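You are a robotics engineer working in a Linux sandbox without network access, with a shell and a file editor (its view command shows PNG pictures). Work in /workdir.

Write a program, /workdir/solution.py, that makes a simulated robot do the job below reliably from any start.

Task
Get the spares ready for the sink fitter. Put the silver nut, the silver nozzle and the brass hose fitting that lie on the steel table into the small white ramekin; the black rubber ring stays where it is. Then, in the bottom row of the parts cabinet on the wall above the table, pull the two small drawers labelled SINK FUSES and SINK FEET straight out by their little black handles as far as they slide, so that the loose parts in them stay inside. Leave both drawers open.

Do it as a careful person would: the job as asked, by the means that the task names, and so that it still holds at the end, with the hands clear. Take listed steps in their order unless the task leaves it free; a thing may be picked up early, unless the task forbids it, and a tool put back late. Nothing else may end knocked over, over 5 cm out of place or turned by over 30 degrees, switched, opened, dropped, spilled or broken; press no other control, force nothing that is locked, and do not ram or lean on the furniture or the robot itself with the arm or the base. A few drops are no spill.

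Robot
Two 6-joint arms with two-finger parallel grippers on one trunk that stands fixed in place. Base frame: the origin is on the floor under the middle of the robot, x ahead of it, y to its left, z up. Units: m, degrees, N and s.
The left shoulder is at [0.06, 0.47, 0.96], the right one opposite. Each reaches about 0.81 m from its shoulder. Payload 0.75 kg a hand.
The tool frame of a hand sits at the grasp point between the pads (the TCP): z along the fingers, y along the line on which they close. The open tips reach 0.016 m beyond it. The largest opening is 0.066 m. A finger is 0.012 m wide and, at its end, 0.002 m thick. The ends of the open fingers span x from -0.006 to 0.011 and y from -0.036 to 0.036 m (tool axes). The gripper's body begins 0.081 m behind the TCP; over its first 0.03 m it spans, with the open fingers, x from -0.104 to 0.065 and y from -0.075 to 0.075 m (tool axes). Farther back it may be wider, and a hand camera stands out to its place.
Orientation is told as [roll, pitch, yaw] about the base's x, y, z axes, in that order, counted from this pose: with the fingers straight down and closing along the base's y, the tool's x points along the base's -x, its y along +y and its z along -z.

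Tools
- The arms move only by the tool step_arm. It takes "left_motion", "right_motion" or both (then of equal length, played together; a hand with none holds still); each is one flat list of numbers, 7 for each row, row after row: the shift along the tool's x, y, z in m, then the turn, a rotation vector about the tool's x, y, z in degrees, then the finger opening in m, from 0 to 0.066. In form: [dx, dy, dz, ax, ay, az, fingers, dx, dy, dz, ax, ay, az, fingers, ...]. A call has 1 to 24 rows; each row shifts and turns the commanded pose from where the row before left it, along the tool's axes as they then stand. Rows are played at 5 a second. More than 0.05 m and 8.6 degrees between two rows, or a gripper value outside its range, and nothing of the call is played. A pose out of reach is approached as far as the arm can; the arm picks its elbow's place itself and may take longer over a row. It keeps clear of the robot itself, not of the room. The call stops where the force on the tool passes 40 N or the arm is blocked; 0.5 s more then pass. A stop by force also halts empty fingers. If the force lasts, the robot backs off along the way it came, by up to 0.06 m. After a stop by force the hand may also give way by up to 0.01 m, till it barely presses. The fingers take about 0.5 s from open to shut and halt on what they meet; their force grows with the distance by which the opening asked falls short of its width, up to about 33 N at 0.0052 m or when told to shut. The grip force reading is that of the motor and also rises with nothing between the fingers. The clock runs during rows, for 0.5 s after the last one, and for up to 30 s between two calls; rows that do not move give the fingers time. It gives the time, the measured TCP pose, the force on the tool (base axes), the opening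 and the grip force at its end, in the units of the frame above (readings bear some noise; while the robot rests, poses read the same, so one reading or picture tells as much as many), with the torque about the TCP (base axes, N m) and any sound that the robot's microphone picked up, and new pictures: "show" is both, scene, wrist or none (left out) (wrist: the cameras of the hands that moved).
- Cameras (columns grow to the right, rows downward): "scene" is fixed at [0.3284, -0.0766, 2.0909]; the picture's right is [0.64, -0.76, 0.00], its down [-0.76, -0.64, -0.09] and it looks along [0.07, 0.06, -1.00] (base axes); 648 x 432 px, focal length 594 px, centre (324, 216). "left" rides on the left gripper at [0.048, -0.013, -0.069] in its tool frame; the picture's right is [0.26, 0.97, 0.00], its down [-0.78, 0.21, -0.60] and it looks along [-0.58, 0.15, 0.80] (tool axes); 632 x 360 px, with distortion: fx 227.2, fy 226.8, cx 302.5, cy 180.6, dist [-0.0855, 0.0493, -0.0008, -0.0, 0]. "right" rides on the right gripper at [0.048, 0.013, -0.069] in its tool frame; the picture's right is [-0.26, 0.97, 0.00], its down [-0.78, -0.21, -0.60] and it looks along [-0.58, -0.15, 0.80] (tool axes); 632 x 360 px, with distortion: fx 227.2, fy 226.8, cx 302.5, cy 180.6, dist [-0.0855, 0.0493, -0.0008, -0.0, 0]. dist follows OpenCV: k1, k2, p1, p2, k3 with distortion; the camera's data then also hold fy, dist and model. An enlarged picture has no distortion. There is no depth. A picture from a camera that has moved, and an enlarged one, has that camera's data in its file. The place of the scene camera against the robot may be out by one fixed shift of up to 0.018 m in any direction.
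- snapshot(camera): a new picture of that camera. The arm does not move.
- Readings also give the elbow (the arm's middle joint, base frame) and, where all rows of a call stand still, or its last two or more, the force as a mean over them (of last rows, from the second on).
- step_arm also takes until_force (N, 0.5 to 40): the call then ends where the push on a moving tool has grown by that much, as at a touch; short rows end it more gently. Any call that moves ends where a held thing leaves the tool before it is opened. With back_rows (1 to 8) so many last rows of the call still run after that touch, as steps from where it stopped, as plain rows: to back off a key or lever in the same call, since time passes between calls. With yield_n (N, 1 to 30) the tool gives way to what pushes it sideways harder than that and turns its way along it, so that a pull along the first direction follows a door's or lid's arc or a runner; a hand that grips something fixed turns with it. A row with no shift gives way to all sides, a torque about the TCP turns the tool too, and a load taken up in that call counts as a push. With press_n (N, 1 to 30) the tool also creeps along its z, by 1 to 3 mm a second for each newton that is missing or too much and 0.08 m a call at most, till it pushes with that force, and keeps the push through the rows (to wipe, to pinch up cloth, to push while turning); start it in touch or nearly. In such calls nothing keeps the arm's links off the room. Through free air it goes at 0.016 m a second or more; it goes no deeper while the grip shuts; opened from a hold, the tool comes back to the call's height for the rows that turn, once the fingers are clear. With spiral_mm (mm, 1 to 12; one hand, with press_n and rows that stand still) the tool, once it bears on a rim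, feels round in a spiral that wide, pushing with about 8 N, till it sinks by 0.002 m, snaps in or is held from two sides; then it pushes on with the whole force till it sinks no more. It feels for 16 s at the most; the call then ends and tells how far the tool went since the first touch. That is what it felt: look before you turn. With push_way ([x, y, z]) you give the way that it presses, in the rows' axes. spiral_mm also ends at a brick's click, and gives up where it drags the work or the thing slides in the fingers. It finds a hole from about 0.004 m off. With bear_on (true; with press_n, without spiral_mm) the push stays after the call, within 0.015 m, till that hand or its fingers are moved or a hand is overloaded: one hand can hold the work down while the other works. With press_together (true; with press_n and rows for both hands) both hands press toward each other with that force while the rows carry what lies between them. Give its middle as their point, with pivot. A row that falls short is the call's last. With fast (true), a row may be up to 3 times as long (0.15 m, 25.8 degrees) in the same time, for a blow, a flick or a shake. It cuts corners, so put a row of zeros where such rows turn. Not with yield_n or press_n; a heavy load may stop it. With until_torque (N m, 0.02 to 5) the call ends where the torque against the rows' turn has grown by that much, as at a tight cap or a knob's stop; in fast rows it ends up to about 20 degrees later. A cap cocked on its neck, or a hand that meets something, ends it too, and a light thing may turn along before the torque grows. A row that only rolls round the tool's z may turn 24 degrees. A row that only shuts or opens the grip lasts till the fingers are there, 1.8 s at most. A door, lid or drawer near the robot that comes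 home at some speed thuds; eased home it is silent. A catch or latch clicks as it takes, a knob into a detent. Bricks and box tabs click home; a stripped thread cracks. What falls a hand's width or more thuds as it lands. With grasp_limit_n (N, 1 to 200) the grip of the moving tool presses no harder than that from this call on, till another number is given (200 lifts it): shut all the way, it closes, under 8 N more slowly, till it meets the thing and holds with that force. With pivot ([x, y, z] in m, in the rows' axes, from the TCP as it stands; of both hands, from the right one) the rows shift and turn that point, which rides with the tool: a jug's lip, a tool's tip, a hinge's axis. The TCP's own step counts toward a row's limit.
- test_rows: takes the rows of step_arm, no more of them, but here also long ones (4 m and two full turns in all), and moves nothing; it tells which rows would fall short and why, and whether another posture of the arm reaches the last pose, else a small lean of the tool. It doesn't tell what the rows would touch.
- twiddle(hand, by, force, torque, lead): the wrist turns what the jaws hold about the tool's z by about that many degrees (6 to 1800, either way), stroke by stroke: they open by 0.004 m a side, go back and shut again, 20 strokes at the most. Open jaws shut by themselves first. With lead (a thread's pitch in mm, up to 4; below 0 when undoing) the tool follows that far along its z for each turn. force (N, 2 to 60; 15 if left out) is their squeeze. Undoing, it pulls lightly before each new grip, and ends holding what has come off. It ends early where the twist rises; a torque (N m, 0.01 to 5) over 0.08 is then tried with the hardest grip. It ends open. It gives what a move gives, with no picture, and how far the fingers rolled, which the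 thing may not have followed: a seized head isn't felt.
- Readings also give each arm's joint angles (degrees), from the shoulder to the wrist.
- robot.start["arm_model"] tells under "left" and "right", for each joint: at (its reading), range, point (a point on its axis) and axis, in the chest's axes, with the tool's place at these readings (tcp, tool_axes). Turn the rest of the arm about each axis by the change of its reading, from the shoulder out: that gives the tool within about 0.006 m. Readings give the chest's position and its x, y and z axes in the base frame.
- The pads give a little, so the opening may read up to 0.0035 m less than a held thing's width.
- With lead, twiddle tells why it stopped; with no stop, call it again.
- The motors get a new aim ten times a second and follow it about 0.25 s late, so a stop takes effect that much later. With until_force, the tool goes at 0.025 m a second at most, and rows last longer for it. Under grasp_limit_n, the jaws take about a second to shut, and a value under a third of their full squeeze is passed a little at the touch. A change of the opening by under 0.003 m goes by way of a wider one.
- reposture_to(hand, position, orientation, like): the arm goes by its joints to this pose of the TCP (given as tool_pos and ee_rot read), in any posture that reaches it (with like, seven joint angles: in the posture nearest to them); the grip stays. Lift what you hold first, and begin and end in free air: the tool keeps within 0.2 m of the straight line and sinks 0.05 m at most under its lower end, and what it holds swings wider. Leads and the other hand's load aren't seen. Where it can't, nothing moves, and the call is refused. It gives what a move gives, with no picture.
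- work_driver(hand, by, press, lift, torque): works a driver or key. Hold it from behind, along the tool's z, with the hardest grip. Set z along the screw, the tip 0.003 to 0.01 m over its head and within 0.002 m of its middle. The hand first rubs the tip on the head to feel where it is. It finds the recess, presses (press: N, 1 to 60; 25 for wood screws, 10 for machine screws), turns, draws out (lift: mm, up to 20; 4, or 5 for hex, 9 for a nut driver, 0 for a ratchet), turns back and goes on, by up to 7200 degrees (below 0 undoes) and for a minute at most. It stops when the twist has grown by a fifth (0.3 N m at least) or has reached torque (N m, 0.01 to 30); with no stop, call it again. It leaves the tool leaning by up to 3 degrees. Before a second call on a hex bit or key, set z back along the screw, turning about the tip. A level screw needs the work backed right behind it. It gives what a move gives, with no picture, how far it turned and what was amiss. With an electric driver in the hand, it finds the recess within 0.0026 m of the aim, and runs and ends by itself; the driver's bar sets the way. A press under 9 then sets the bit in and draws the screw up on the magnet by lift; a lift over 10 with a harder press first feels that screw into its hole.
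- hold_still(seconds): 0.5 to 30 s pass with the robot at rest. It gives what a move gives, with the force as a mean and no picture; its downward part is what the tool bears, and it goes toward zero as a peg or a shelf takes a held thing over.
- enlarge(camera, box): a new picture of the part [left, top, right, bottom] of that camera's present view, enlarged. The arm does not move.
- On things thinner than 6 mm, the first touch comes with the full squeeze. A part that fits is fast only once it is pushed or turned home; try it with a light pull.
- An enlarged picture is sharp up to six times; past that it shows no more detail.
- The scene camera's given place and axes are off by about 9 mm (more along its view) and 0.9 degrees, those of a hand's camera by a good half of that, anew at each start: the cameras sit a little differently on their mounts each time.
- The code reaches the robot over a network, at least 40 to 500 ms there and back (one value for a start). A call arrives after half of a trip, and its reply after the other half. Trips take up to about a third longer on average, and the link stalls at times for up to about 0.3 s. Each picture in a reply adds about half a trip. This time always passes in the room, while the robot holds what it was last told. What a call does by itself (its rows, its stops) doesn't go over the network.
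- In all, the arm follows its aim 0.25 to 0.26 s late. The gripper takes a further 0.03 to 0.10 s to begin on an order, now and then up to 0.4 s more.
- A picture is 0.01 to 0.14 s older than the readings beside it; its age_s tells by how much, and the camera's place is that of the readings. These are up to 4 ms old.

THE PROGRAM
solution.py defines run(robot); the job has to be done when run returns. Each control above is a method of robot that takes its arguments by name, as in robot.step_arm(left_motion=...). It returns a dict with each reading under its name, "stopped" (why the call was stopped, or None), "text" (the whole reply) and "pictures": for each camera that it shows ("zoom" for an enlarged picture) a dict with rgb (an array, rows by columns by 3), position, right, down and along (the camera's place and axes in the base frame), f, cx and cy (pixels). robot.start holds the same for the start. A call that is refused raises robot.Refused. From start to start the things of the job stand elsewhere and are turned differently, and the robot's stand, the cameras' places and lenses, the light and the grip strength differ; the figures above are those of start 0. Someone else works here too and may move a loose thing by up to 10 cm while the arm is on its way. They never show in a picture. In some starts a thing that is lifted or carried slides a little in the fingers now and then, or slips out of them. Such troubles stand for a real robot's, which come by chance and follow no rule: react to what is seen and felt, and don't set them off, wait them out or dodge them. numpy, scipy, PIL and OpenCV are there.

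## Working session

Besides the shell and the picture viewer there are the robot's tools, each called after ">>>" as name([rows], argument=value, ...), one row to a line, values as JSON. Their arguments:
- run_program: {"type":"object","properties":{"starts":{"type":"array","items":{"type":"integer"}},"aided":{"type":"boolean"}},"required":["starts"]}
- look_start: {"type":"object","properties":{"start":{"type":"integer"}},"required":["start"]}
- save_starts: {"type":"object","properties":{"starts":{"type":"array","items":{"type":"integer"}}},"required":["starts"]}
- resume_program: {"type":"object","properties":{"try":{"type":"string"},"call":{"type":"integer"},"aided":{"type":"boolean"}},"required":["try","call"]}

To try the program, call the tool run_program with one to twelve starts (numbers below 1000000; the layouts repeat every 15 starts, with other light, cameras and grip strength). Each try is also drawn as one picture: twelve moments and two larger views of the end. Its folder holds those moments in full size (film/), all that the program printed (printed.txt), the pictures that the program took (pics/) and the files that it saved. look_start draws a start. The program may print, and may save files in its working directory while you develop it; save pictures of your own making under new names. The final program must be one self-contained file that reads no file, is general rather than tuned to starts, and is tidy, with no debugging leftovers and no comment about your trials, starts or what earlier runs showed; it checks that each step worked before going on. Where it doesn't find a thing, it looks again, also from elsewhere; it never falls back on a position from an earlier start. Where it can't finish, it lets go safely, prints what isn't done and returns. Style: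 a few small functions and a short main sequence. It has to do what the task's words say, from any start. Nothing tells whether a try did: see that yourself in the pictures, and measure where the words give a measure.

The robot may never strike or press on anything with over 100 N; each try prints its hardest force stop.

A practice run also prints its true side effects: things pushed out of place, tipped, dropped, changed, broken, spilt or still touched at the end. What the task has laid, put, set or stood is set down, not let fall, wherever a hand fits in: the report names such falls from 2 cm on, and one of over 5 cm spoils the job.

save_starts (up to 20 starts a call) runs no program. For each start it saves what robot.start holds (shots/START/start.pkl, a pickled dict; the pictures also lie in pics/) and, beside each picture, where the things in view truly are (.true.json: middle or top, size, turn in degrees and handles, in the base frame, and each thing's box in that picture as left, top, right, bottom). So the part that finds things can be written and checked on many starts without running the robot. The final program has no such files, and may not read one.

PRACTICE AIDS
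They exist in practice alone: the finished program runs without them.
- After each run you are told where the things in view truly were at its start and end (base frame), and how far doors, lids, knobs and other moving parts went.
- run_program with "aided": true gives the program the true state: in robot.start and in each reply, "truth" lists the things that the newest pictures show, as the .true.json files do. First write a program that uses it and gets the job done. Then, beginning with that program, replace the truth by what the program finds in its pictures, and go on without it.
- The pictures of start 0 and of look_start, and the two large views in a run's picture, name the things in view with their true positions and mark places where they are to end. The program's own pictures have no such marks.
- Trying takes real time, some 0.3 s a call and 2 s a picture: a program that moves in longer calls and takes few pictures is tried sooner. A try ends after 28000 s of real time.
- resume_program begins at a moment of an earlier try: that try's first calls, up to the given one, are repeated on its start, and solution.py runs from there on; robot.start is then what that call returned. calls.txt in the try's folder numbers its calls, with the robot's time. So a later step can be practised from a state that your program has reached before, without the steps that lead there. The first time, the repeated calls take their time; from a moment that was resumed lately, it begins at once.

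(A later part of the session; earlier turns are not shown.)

View /tmp/m.png

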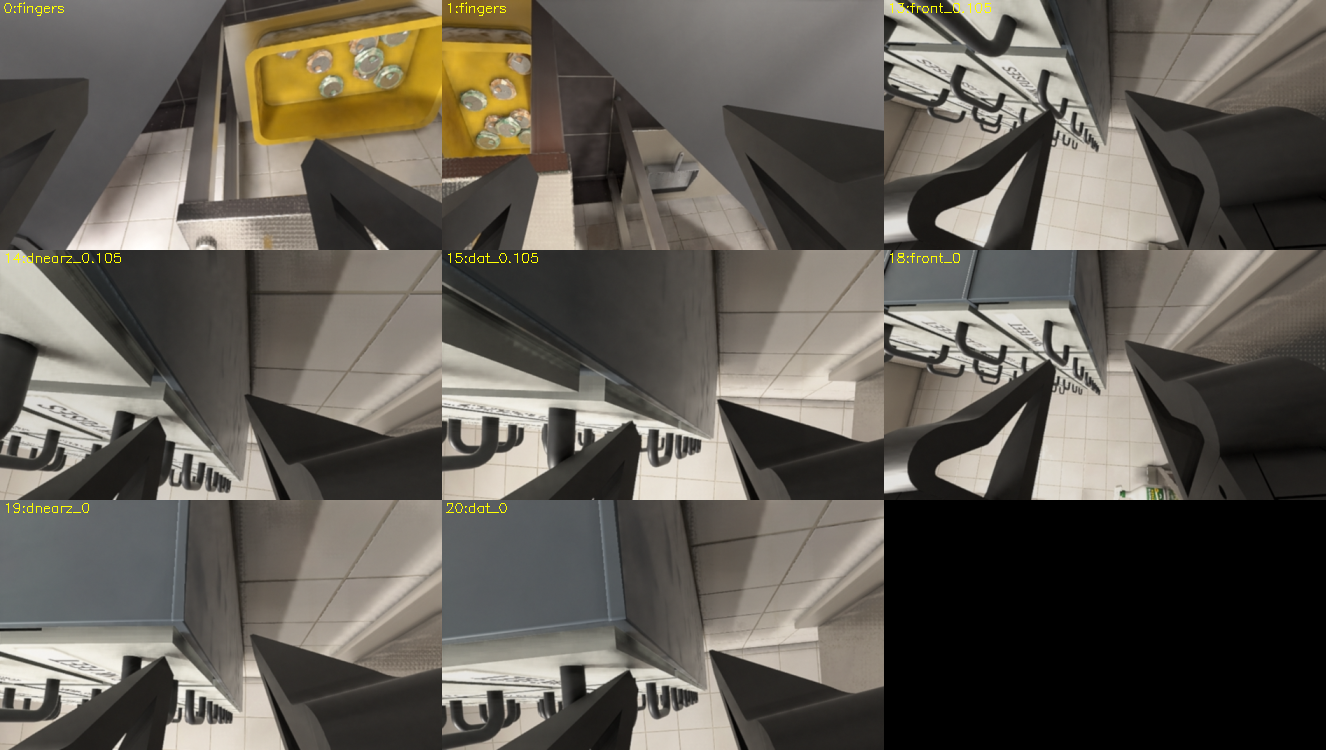

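```bash
cd /workdir; ls dev runs; wc -l dev/*.py; cat dev/p1_model.py
```

```text
dev:
common.py
lib0.py
mont.py
ov.py
p1_model.py
p2_arm.py
showlog.py
t_reach.py
x_base.py
x_fric.py
x_job.py
x_truth.py

runs:
002_start2
003_start8
004_start8
005_start4
005_start9
006_start20
   46 dev/common.py
   41 dev/lib0.py
   12 dev/mont.py
   18 dev/ov.py
  135 dev/p1_model.py
  128 dev/p2_arm.py
   10 dev/showlog.py
   30 dev/t_reach.py
   45 dev/x_base.py
   38 dev/x_fric.py
   48 dev/x_job.py
  113 dev/x_truth.py
  664 total
"""Put three spares into the ramekin, then pull two cabinet drawers fully open.

Places come from the pictures alone. The constants are the shapes of the robot,
the furniture and the parts, in metres.
"""
import itertools
from dataclasses import dataclass, field

import cv2
import numpy as np
from scipy.optimize import least_squares
from scipy.spatial.transform import Rotation

# The robot.
SHOULDER = {"left": np.array([0.06, 0.47, 0.96]), "right": np.array([0.06, -0.47, 0.96])}
UPPER_ARM, FOREARM, HAND = 0.3059, 0.3, 0.1997
JOINT_LOW = np.radians([-170, -88, 8, -170, 10, -168])
JOINT_HIGH = np.radians([170, 80, 163, 170, 122, 168])
PLATE = np.array([[-0.24, -0.61, 0.0], [0.18, 0.61, 0.835]])
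OPEN = 0.066

# The furniture, in the room frame: its origin is on the floor under the handle of the
# cabinet's bottom right drawer, x runs left along the wall and y out of the wall.
TABLE_Z = 0.88
TABLE = np.array([[-0.085, -0.165], [0.605, 0.208]])
FURNITURE = np.array([
    [[-1.5, -0.6, 0.0], [1.5, -0.19, 2.5]],       # wall
    [[-0.085, -0.19, 0.0], [0.605, -0.165, 0.96]],  # splashback
    [[-0.056, -0.19, 1.19], [0.581, -0.025, 1.54]],  # cabinet
    [[-0.035, -0.19, 1.22], [0.56, 0.004, 1.49]],  # its handles
    [[-0.35, -0.19, 1.02], [-0.245, -0.065, 1.7]],  # can crusher
    [[-0.39, -0.19, 1.15], [-0.24, -0.06, 1.7]],  # its head
    [[0.385, 0.43, 0.0], [1.2, 1.5, 0.92]],       # side counter
    [[0.46, 0.45, 0.0], [1.2, 1.5, 1.03]],        # what stands on it
    [[0.6, 0.43, 0.0], [1.2, 1.5, 1.2]],
])
HANDLE_Z, COLUMN, ROW, TRAVEL = 1.228, 0.105, 0.085, 0.13


class Trouble(Exception):
    """A step did not work out."""


# ---------------------------------------------------------------- geometry

def rot(axes, angles):
    return Rotation.from_euler(axes, angles, degrees=True).as_matrix()


def frame(place, turn=np.eye(3)):
    pose = np.eye(4)
    pose[:3, :3], pose[:3, 3] = turn, place
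    return pose


def apply(pose, points):
    return np.asarray(points) @ pose[:3, :3].T + pose[:3, 3]


def unit(v):
    return v / np.maximum(np.linalg.norm(v, axis=-1, keepdims=True), 1e-12)


def shifted(pose, by):
    return frame(pose[:3, 3] + by, pose[:3, :3])


def pointing(heading, pitch):
    """Tool axes with level jaws and the fingers `pitch` degrees below the horizon."""
    return rot("ZY", [heading, 90 + pitch])


def forward(side, q):
    """Elbow places, wrist places, tool places and tool axes for rows of joint angles."""
    q = np.atleast_2d(q)
    upper = Rotation.from_euler("ZY", q[:, :2])
    fore = upper * Rotation.from_rotvec(q[:, 2:3] * [0, 1, 0])
    tool = (fore * Rotation.from_euler("ZYZ", q[:, 3:])).as_matrix()
    elbow = SHOULDER[side] + upper.apply([0, 0, UPPER_ARM])
    wrist = elbow + fore.apply([0, 0, FOREARM])
    return elbow, wrist, wrist + HAND * tool[:, :, 2], tool


def inverse(side, pose):
    """Joint angles for a tool pose; NaN where it is out of reach."""
    x, y, z = pose[:3, 3] - HAND * pose[:3, 2] - SHOULDER[side]
    cos = (x * x + y * y + z * z - UPPER_ARM ** 2 - FOREARM ** 2) / (2 * UPPER_ARM * FOREARM)
    bend = np.arccos(cos) if abs(cos) < 1 else np.nan
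    lean = np.arctan2(np.hypot(x, y), z) - np.arctan2(FOREARM * np.sin(bend), UPPER_ARM + FOREARM * cos)
    heading, s, c = np.arctan2(y, x), np.sin(lean + bend), np.cos(lean + bend)
    ch, sh = np.cos(heading), np.sin(heading)
    m = np.array([[ch * c, sh * c, -s], [-sh, ch, 0], [ch * s, sh * s, c]]) @ pose[:3, :3]
    return np.array([heading, lean, bend, np.arctan2(m[1, 2], m[0, 2]),
                     np.arccos(np.clip(m[2, 2], -1, 1)), np.arctan2(m[2, 1], -m[2, 0])])


def reachable(q):
    return bool(np.all((q > JOINT_LOW) & (q < JOINT_HIGH)))


def gripper_balls(opening):
    """Balls (x, y, z, radius) in the tool frame that stand for the gripper."""
    balls = []
    for back, side, edge, outer in itertools.product(np.linspace(0, 0.06, 13), (-1, 1), (-1, 1), (0, 1)):
        balls.append([0.002 + edge * (0.007 + 0.36 * back),
                      side * (opening / 2 + outer * (0.002 + 0.47 * back)), 0.016 - back, 0])
    balls += [[x, y, -0.09, 0.018] for x in (-0.01, 0.01) for y in np.linspace(-0.062, 0.062, 7)]
    balls += [[0.052, y, -0.08, 0.014] for y in (-0.013, 0.013)]
    balls += [[-0.098, 0, -0.11, 0.03], [-0.065, 0, -0.12, 0.025]]
    balls += [[0, 0, z, 0.038] for z in (-0.125, -0.16, -0.2)]
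    return np.array(balls)


def arm_balls(side, q, opening):
    """Centres (pose, ball, xyz) and radii of the balls that stand for a whole arm."""
    elbow, wrist, tcp, axes = forward(side, q)
    hand = gripper_balls(opening)
    along = np.linspace(0, 1, 9)[None, :, None]
    centres = [tcp[:, None] + np.einsum("nij,bj->nbi", axes, hand[:, :3]),
               elbow[:, None] + along * (wrist - elbow)[:, None],
               elbow[:, None] + 0.6 * along * (SHOULDER[side] - elbow)[:, None]]
    return np.concatenate(centres, 1), np.r_[hand[:, 3], np.full(18, 0.045)]


def box_gap(points, box):
    beyond = np.maximum(box[0] - points, points - box[1])
    return np.linalg.norm(np.maximum(beyond, 0), axis=-1) + np.minimum(beyond.max(-1), 0)


def post_gap(points, post):
    """Distance to an upright tube (x, y, mean radius, half wall, top)."""
    x, y, radius, wall, top = post
    beyond = np.stack([abs(np.hypot(points[..., 0] - x, points[..., 1] - y) - radius) - wall,
                       points[..., 2] - top], -1)
    return np.linalg.norm(np.maximum(beyond, 0), axis=-1) + np.minimum(beyond.max(-1), 0)
```

```bash
cd /workdir; cat dev/p2_arm.py; cat dev/x_base.py; cat dev/x_job.py; cat dev/common.py; cat dev/mont.py dev/showlog.py
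```

```text
# ---------------------------------------------------------------- moving

@dataclass
class World:
    """What is known of the room so far."""
    room: np.ndarray = None
    things: dict = field(default_factory=dict)
    pulled: dict = field(default_factory=dict)
    arms: dict = field(default_factory=dict)

    def clearance(self, side, q, opening, skip=(), margin=0.015):
        """Least gap, for each row of joint angles, between an arm and all else."""
        centres, radii = arm_balls(side, q, opening)
        local = apply(np.linalg.inv(self.room), centres)
        drawers = [np.array([[x - 0.05, -0.1, 1.19], [x + 0.05, out + 0.004, 1.28]])
                   for x, out in self.pulled.items() if x not in skip]
        gaps = [box_gap(local, box) - margin for box in [*FURNITURE, *drawers]]
        gaps.append(box_gap(local, np.c_[TABLE, [0, TABLE_Z]]) + np.where(radii, 0, 0.008))
        gaps.append(box_gap(centres, PLATE) - 0.01)
        gaps += [post_gap(centres, post) for name, thing in self.things.items()
                 if name not in skip for post in thing.posts()]
        return (np.min(gaps, 0) - radii).min(1)


class Arm:
    def __init__(self, robot, side, world):
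        self.robot, self.side, self.world = robot, side, world
        self.read(robot.start)
        self.aim, self.grip = self.pose, OPEN
        self.slack = np.zeros(6)

    def read(self, reply):
        turn = rot("xyz", reply[self.side + "_ee_rot"]) @ np.diag([-1.0, 1, -1])
        self.pose = frame(reply[self.side + "_tool_pos"], turn)
        self.width = reply[self.side + "_grip_width"]
        self.force = np.array(reply[self.side + "_force"])
        self.reply = reply

    def dead_band(self):
        """How far each joint's command leads before friction lets it follow."""
        reach = np.linalg.norm((self.pose[:3, 3] - SHOULDER[self.side])[:2])
        return np.radians([0.17, 1.85 * reach, 0.4, 0.2, 0.3, 0.3])

    def play(self, poses, **options):
        """Send the commanded pose through `poses`, a row each. False if it was stopped."""
        for first in range(0, len(poses), 24):
            rows, band = [], self.dead_band()
            for pose in poses[first:first + 24]:
                step = np.linalg.inv(self.aim) @ pose
                rows += [*step[:3, 3], *Rotation.from_matrix(step[:3, :3]).as_rotvec(degrees=True), self.grip]
                turned = np.nan_to_num(inverse(self.side, pose) - inverse(self.side, self.aim))
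                self.aim, self.slack = pose, np.clip(self.slack + turned, -band, band)
            self.read(self.robot.step_arm(**{self.side + "_motion": [float(v) for v in rows]}, **options))
            if self.reply["stopped"]:
                self.aim, self.slack = self.pose, np.zeros(6)
                return False
        return True

    def line(self, goal, pace=0.015, **options):
        """Move the commanded pose in a straight line, starting and ending gently."""
        start = self.aim
        shift = goal[:3, 3] - start[:3, 3]
        turn = Rotation.from_matrix(start[:3, :3].T @ goal[:3, :3]).as_rotvec()
        rows = int(1.5 * max(np.linalg.norm(shift) / pace, np.linalg.norm(turn) / 0.09)) + 1
        t = np.linspace(0, 1, rows + 1)[1:]
        return self.play([frame(start[:3, 3] + s * shift,
                                start[:3, :3] @ Rotation.from_rotvec(s * turn).as_matrix())
                          for s in t * t * (3 - 2 * t)], **options)

    def settle(self, place, within=0.001, pace=0.015, tries=6):
        """Bring the measured TCP to `place`, working off sag and friction."""
        for _ in range(tries):
            if np.linalg.norm(place - self.pose[:3, 3]) < within:
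                break
            turn = inverse(self.side, frame(place, self.pose[:3, :3])) - inverse(self.side, self.pose)
            behind = np.maximum(self.dead_band() - np.sign(turn) * self.slack, 0)
            q = inverse(self.side, self.aim) + turn + behind * np.clip(turn / np.radians(0.12), -1, 1) ** 3
            if not np.isfinite(q).all():
                raise Trouble(f"out of the {self.side} arm's reach")
            self.line(frame(*(part[0] for part in forward(self.side, q)[2:])), pace)
            trace("   settle", self, place)

    def fingers(self, opening, **options):
        self.grip = float(np.clip(opening, 0, OPEN))
        self.play([self.aim] * 2, **options)

    def travel(self, goal, skip=()):
        """Go through free air to `goal`, by a detour where the direct way is not clear."""
        start, end = inverse(self.side, self.pose), inverse(self.side, goal)
        gaps = lambda q: self.world.clearance(self.side, q, self.grip, skip)
        first, last = gaps(np.array([start, end]))
        best, random = (-np.inf, None), np.random.default_rng(0)
        for spread in np.linspace(0, 0.6, 200):
            via = np.clip((start + end) / 2 + spread * random.normal(size=6), JOINT_LOW, JOINT_HIGH)
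            path = np.r_[np.linspace(start, via, 13), np.linspace(via, end, 13)[1:]]
            way = np.r_[0, np.cumsum(np.linalg.norm(np.diff(forward(self.side, path)[2], axis=0), axis=1))]
            wanted = np.minimum(0.025, np.minimum(first + 0.1 * way, last + 0.1 * (way[-1] - way)))
            best = max(best, ((gaps(path) - wanted).min(), path), key=lambda b: b[0])
            if best[0] > -0.002:
                break
        if best[0] < -0.02:
            raise Trouble(f"no clear way for the {self.side} arm")
        if not self.play(self.paced(best[1])):
            raise Trouble(f"the {self.side} arm was stopped: {self.reply['stopped']}")

    def paced(self, path):
        """Tool poses along a joint path, spaced for one row each."""
        tcp = forward(self.side, path)[2]
        cost = np.maximum(np.linalg.norm(np.diff(tcp, axis=0), axis=1) / 0.035,
                          abs(np.diff(path, axis=0)).sum(1) / 0.14)
        way = np.r_[0, np.cumsum(cost + 1e-6)]
        t = np.linspace(0, 1, int(way[-1]) + 2)[1:]
        q = np.stack([np.interp(t * way[-1], way, joint) for joint in path.T], 1)
        poses = [frame(p, r) for p, r in zip(*forward(self.side, q)[2:])]
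        lead = self.aim @ np.linalg.inv(self.pose)
        turn = Rotation.from_matrix(lead[:3, :3]).as_rotvec()
        shift = self.aim[:3, 3] - self.pose[:3, 3]
        return [frame(p[:3, 3] + (1 - s) * shift, Rotation.from_rotvec((1 - s) * turn).as_matrix() @ p[:3, :3])
                for p, s in zip(poses, t)]

    def rest(self):
        """Fold the arm over the robot's own plate, clear of the table and the camera's view."""
        heading = -70 if self.side == "left" else 70
        goal = frame(SHOULDER[self.side] + rot("z", heading) @ [0.28, 0, 0.1], pointing(heading, 75))
        if np.linalg.norm(goal[:3, 3] - self.pose[:3, 3]) > 0.03:
            self.travel(goal)

import pickle
NAMES={'nut':'wash arm nut','nozzle':'rinse nozzle','hose':'hose tail','bowl':'ramekin'}
SIZE={'nut':(0.015,0.017,0.0135),'nozzle':(0.011,0.024,0.016),'hose':(0.013,0.038,0.028)}
class Thing:
    def __init__(s,name,p): s.name,s.p=name,np.array([p[0],p[1],TABLE_Z])
    def posts(s):
        if s.name=='bowl': return [(*s.p[:2],0.0405,0.003,TABLE_Z+0.042)]
        return [(*s.p[:2],0,SIZE[s.name][0],s.p[2]+SIZE[s.name][1])]
LOG=[]; TRUTH={}
def note(r):
    for t in r.get('truth',[]): TRUTH[t['name']]=t
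def shot(robot,tag,cam,box=None,arm=None):
    r=robot.enlarge(camera=cam,box=[int(b) for b in box]) if box is not None else robot.snapshot(camera=cam)
    note(r); p=list(r['pictures'].values())[0]
    LOG.append(dict(tag=tag,cam=cam,pic=p,truth=dict(TRUTH),pose=None if arm is None else arm.pose,width=None if arm is None else arm.width))
    return p
def proj(p,P):
    d=np.array(P)-p['position']; z=d@p['along']
    return np.array([p['cx']+p['f']*(d@p['right'])/z,p['cy']+p['f']*(d@p['down'])/z])
def handshot(robot,tag,arm,P,k):
    p=dict(robot.start['pictures'][arm.side]); 
    T0=frame(robot.start[arm.side+'_tool_pos'],rot('xyz',robot.start[arm.side+'_ee_rot'])@np.diag([-1.,1,-1]))
    c=proj(p,apply(T0@np.linalg.inv(arm.pose),P)); w,h=316/k,180/k
    c=np.clip(c,[w,h],[632-w,360-h])
    return shot(robot,tag,arm.side,[c[0]-w,c[1]-h,c[0]+w,c[1]+h],arm)
def say(tag,arm,goal=None):
    print(tag,arm.side,'t',arm.reply['time'],'miss',None if goal is None else np.round((arm.pose-goal)[:3,3]*1000,1),'lead',np.round((arm.aim-arm.pose)[:3,3]*1000,1),'F',arm.force,'w',arm.width,arm.reply[arm.side+'_finger_force'],arm.reply['stopped'])
def best_pose(world,side,g,pitches,opening,skip):
    d=g-SHOULDER[side]; az=np.degrees(np.arctan2(d[1],d[0])); best=(-1,None,None)
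    for pitch in pitches:
        for dy in (0,-15,15,-30,30):
            R=pointing(az+dy,pitch); P=frame(g-R@[0.002,0,0.011],R); H=shifted(P,-0.04*R[:,2]+[0,0,0.03])
            q=np.array([inverse(side,P),inverse(side,H)])
            if reachable(q) and q[:,2].min()>0.25:
                c=world.clearance(side,q,opening,skip).min()
                s=min(c,0.008)+min(pitch,70)*1e-4-abs(dy)*2e-5-pitch*1e-6
                if s>best[0]: best=(s,P,pitch)
    return best
def run(robot):
    try: job(robot)
    finally: pickle.dump(LOG,open('log.pkl','wb'))

def trace(tag,arm,place):
    print(tag,'miss',np.round((arm.pose[:3,3]-place)*1000,1),'lead',np.round((arm.aim-arm.pose)[:3,3]*1000,1),'F',arm.force,arm.reply['stopped'] or '')
def job(robot):
    note(robot.start)
    h=TRUTH['sink feet drawer']['handles'][0]
    world=World(room=frame([h[0],h[1],0],rot('z',45)))
    arms={s:Arm(robot,s,world) for s in SHOULDER}
    for k,n in NAMES.items(): world.things[k]=Thing(k,TRUTH[n]['centre'])
    for a in arms.values(): a.rest(); say('rest',a); shot(robot,'fingers',a.side,[158,50,474,230],a)
    sc=shot(robot,'scene','scene')
    for x in (0.04,0.3):
        for y in (-0.06,0.12):
            c=proj(sc,apply(world.room,[x,y,TABLE_Z])); c=np.clip(c,[81,54],[648-81,432-54])
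            shot(robot,'tile','scene',[c[0]-81,c[1]-54,c[0]+81,c[1]+54])
    bowl=world.things['bowl']
    for name in ('nut','nozzle','hose'):
        th=world.things[name]; hg=SIZE[name][2]
        side=min(SHOULDER,key=lambda s:np.linalg.norm(th.p-SHOULDER[s])-(0.1 if s=='left' else 0)); arm=arms[side]
        s,G,pk=best_pose(world,side,th.p+[0,0,hg],range(45,71,5),0.04,[name])
        if G is None: continue
        for a in arms.values():
            if a is not arm: a.rest()
        z=G[:3,2]; H=shifted(G,-0.04*z+[0,0,0.03])
        arm.grip=0.05; arm.travel(H); arm.settle(H[:3,3],0.003); say('hover',arm,H)
        handshot(robot,'hover_'+name,arm,th.p,1.6)
        N=shifted(G,-0.015*z+[0,0,0.012]); arm.settle(N[:3,3]); say('near',arm,N)
        handshot(robot,'near_'+name,arm,th.p+[0,0,0.01],2.5)
        arm.settle(H[:3,3],0.005)
    for a in arms.values(): a.rest()
    arm=arms['right']
    for x,phi,al in ((COLUMN,40,25),(0,45,20)):
        R=world.room[:3,:3]@rot('x',-al)@rot('z',phi)@np.array([[-1,0,0],[0,0,-1],[0,-1,0]])
        bar=apply(world.room,[x,0,HANDLE_Z]); n=world.room[:3,1]
        G=frame(bar-R@[0.002,0,0.009],R); H=shifted(G,-0.06*R[:,2]+0.02*n)
        print('drawer q',[np.round(np.degrees(inverse('right',shifted(G,k*n)))) for k in (0,0.145)],world.clearance('right',np.array([inverse('right',shifted(G,k*n)) for k in (0,0.07,0.13)]),0.03))
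        arm.grip=0.05; arm.travel(H); arm.settle(H[:3,3],0.003); say('front',arm,H)
        shot(robot,f'front_{x}','right',[0,0,632,360],arm)
        arm.grip=0.036; N=shifted(G,-0.025*R[:,2]); arm.settle(N[:3,3]); say('near',arm,N)
        handshot(robot,f'dnearz_{x}',arm,bar,1.6)
        arm.settle(G[:3,3]); say('at',arm,G)
        handshot(robot,f'dat_{x}',arm,bar,1.6)
        arm.fingers(0); say('shut',arm,G)
        A=arm.aim
        for k in (0.04,0.08,0.12,0.13,0.14,0.15,0.16):
            arm.line(shifted(A,k*n),0.01); say(f'pull {k} {(arm.pose-G)[:3,3]@n:.4f} Fn {arm.force@n:.1f}',arm)
        handshot(robot,f'pulled_{x}',arm,bar+0.13*n,1.6)
        arm.fingers(0.03); say('open',arm)
        arm.line(shifted(arm.aim,-0.04*R[:,2])); world.pulled[x]=0.13
        shot(robot,f'after_{x}','right',[0,0,632,360],arm)
    arm.rest(); shot(robot,'end','scene')
import json,pickle,numpy as np,cv2
from scipy.spatial.transform import Rotation as Rot
from scipy.optimize import least_squares
def load(i):
    s=pickle.load(open(f'/workdir/shots/{i}/start.pkl','rb'))
    T={}
    for c in ['scene','left','right']:
        for t in json.load(open(f'/workdir/shots/{i}/pics/000_{c}.true.json'))['things']: T.setdefault(t['name'],t)
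    return s,T
S=np.sqrt(.5)
RC=np.array([[S,-S,0],[S,S,0],[0,0,1]])
def origin(T):
    h=np.array(T['sink feet drawer']['handles'][0]); return np.array([h[0],h[1],0])
def proj(p,P):
    d=np.asarray(P,float)-p['position']
    z=d@p['along']; x=d@p['right']/z; y=d@p['down']/z
    if 'dist' in p:
        k1,k2,p1,p2,k3=p['dist']; r2=x*x+y*y; g=1+k1*r2+k2*r2*r2+k3*r2**3
        x,y=x*g+2*p1*x*y+p2*(r2+2*x*x),y*g+p1*(r2+2*y*y)+2*p2*x*y
    return np.stack([p['cx']+p['f']*x,p['cy']+p.get('fy',p['f'])*y],-1)
def warp(p,P):
    uv=proj(p,P).astype(np.float32)-0.5
    return cv2.remap(p['rgb'],uv[...,0],uv[...,1],cv2.INTER_LINEAR)
def loadpic(f):
    p={k:(np.array(v) if isinstance(v,list) else v) for k,v in json.load(open(f[:-4]+'.json')).items()}
    p['rgb']=cv2.imread(f)[...,::-1].copy(); return p
def save(f,rgb): cv2.imwrite(f,np.ascontiguousarray(rgb[...,::-1]))
def adjust(p,x):
    q=dict(p); R=Rot.from_rotvec(x[3:6]).as_matrix()
    q['position']=p['position']+x[:3]
    for k in ('right','down','along'): q[k]=R@p[k]
    return q
def truecam(i):
    s,_=load(i); p=s['pictures']['scene']
    th=json.load(open(f'/workdir/shots/{i}/pics/000_scene.true.json'))['things']
    P=[];U=[]
    for t in th:
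        b=t.get('box',[0,0,0,0])
        if t['name'] in('wash arm nut','ramekin','rinse nozzle','hose tail') and b[0]>0 and b[1]>0 and b[2]<647 and b[3]<431:
            c=np.array(t['centre']); 
            if t['name']!='ramekin': c[2]-=0.003
            P.append(c);U.append([(b[0]+b[2])/2,(b[1]+b[3])/2])
    P=np.array(P);U=np.array(U)
    f=lambda x: np.r_[((proj(adjust(p,x),P)-U)/0.7).ravel(),x[:3]/0.008,x[3:]/0.012]
    r=least_squares(f,np.zeros(6),x_scale=0.01)
    return adjust(p,r.x),r
import sys,cv2,numpy as np
# usage: mont.py cols scale files...
cols=int(sys.argv[1]); sc=float(sys.argv[2]); fs=sys.argv[3:]
ims=[]
for f in fs:
    im=cv2.imread(f); im=cv2.resize(im,None,fx=sc,fy=sc,interpolation=cv2.INTER_AREA if sc<1 else cv2.INTER_CUBIC)
    cv2.putText(im,'/'.join(f.split('/')[-3:]).replace('pics/','')[:-4][-28:],(3,12),0,0.4,(0,255,255),1); ims.append(im)
H=max(i.shape[0] for i in ims);W=max(i.shape[1] for i in ims)
rows=(len(ims)+cols-1)//cols
o=np.zeros((rows*H,cols*W,3),np.uint8)
for k,im in enumerate(ims): o[k//cols*H:k//cols*H+im.shape[0],k%cols*W:k%cols*W+im.shape[1]]=im
cv2.imwrite('/tmp/m.png',o)
import sys,pickle,cv2,numpy as np,re
L=pickle.load(open(sys.argv[1],'rb')); pat=sys.argv[2]; cols=int(sys.argv[3]); sc=float(sys.argv[4])
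ims=[]
for k,e in enumerate(L):
    if re.search(pat,f"{k}:{e['tag']}"):
        im=cv2.resize(e.get('over',e['pic']['rgb'])[...,::-1],None,fx=sc,fy=sc,interpolation=cv2.INTER_AREA); cv2.putText(im,f"{k}:{e['tag']}",(3,12),0,0.45,(0,255,255),1); ims.append(im)
H=max(i.shape[0] for i in ims);W=max(i.shape[1] for i in ims)
o=np.zeros(((len(ims)+cols-1)//cols*H,cols*W,3),np.uint8)
for k,im in enumerate(ims): o[k//cols*H:k//cols*H+im.shape[0],k%cols*W:k%cols*W+im.shape[1]]=im
cv2.imwrite('/tmp/m.png',o)
```

```bash
cd /workdir; python dev/showlog.py runs/006_start20/log.pkl '.' 5 0.5; cp /tmp/m.png /tmp/m1.png; python dev/mont.py 4 0.6 $(for i in 0 1 2 3 4 5 6 7 8 9 10 11 12 13 14; do echo shots/$i/pics/000_scene.png; done); cp /tmp/m.png /tmp/m2.png
```

```text
(no output)
```

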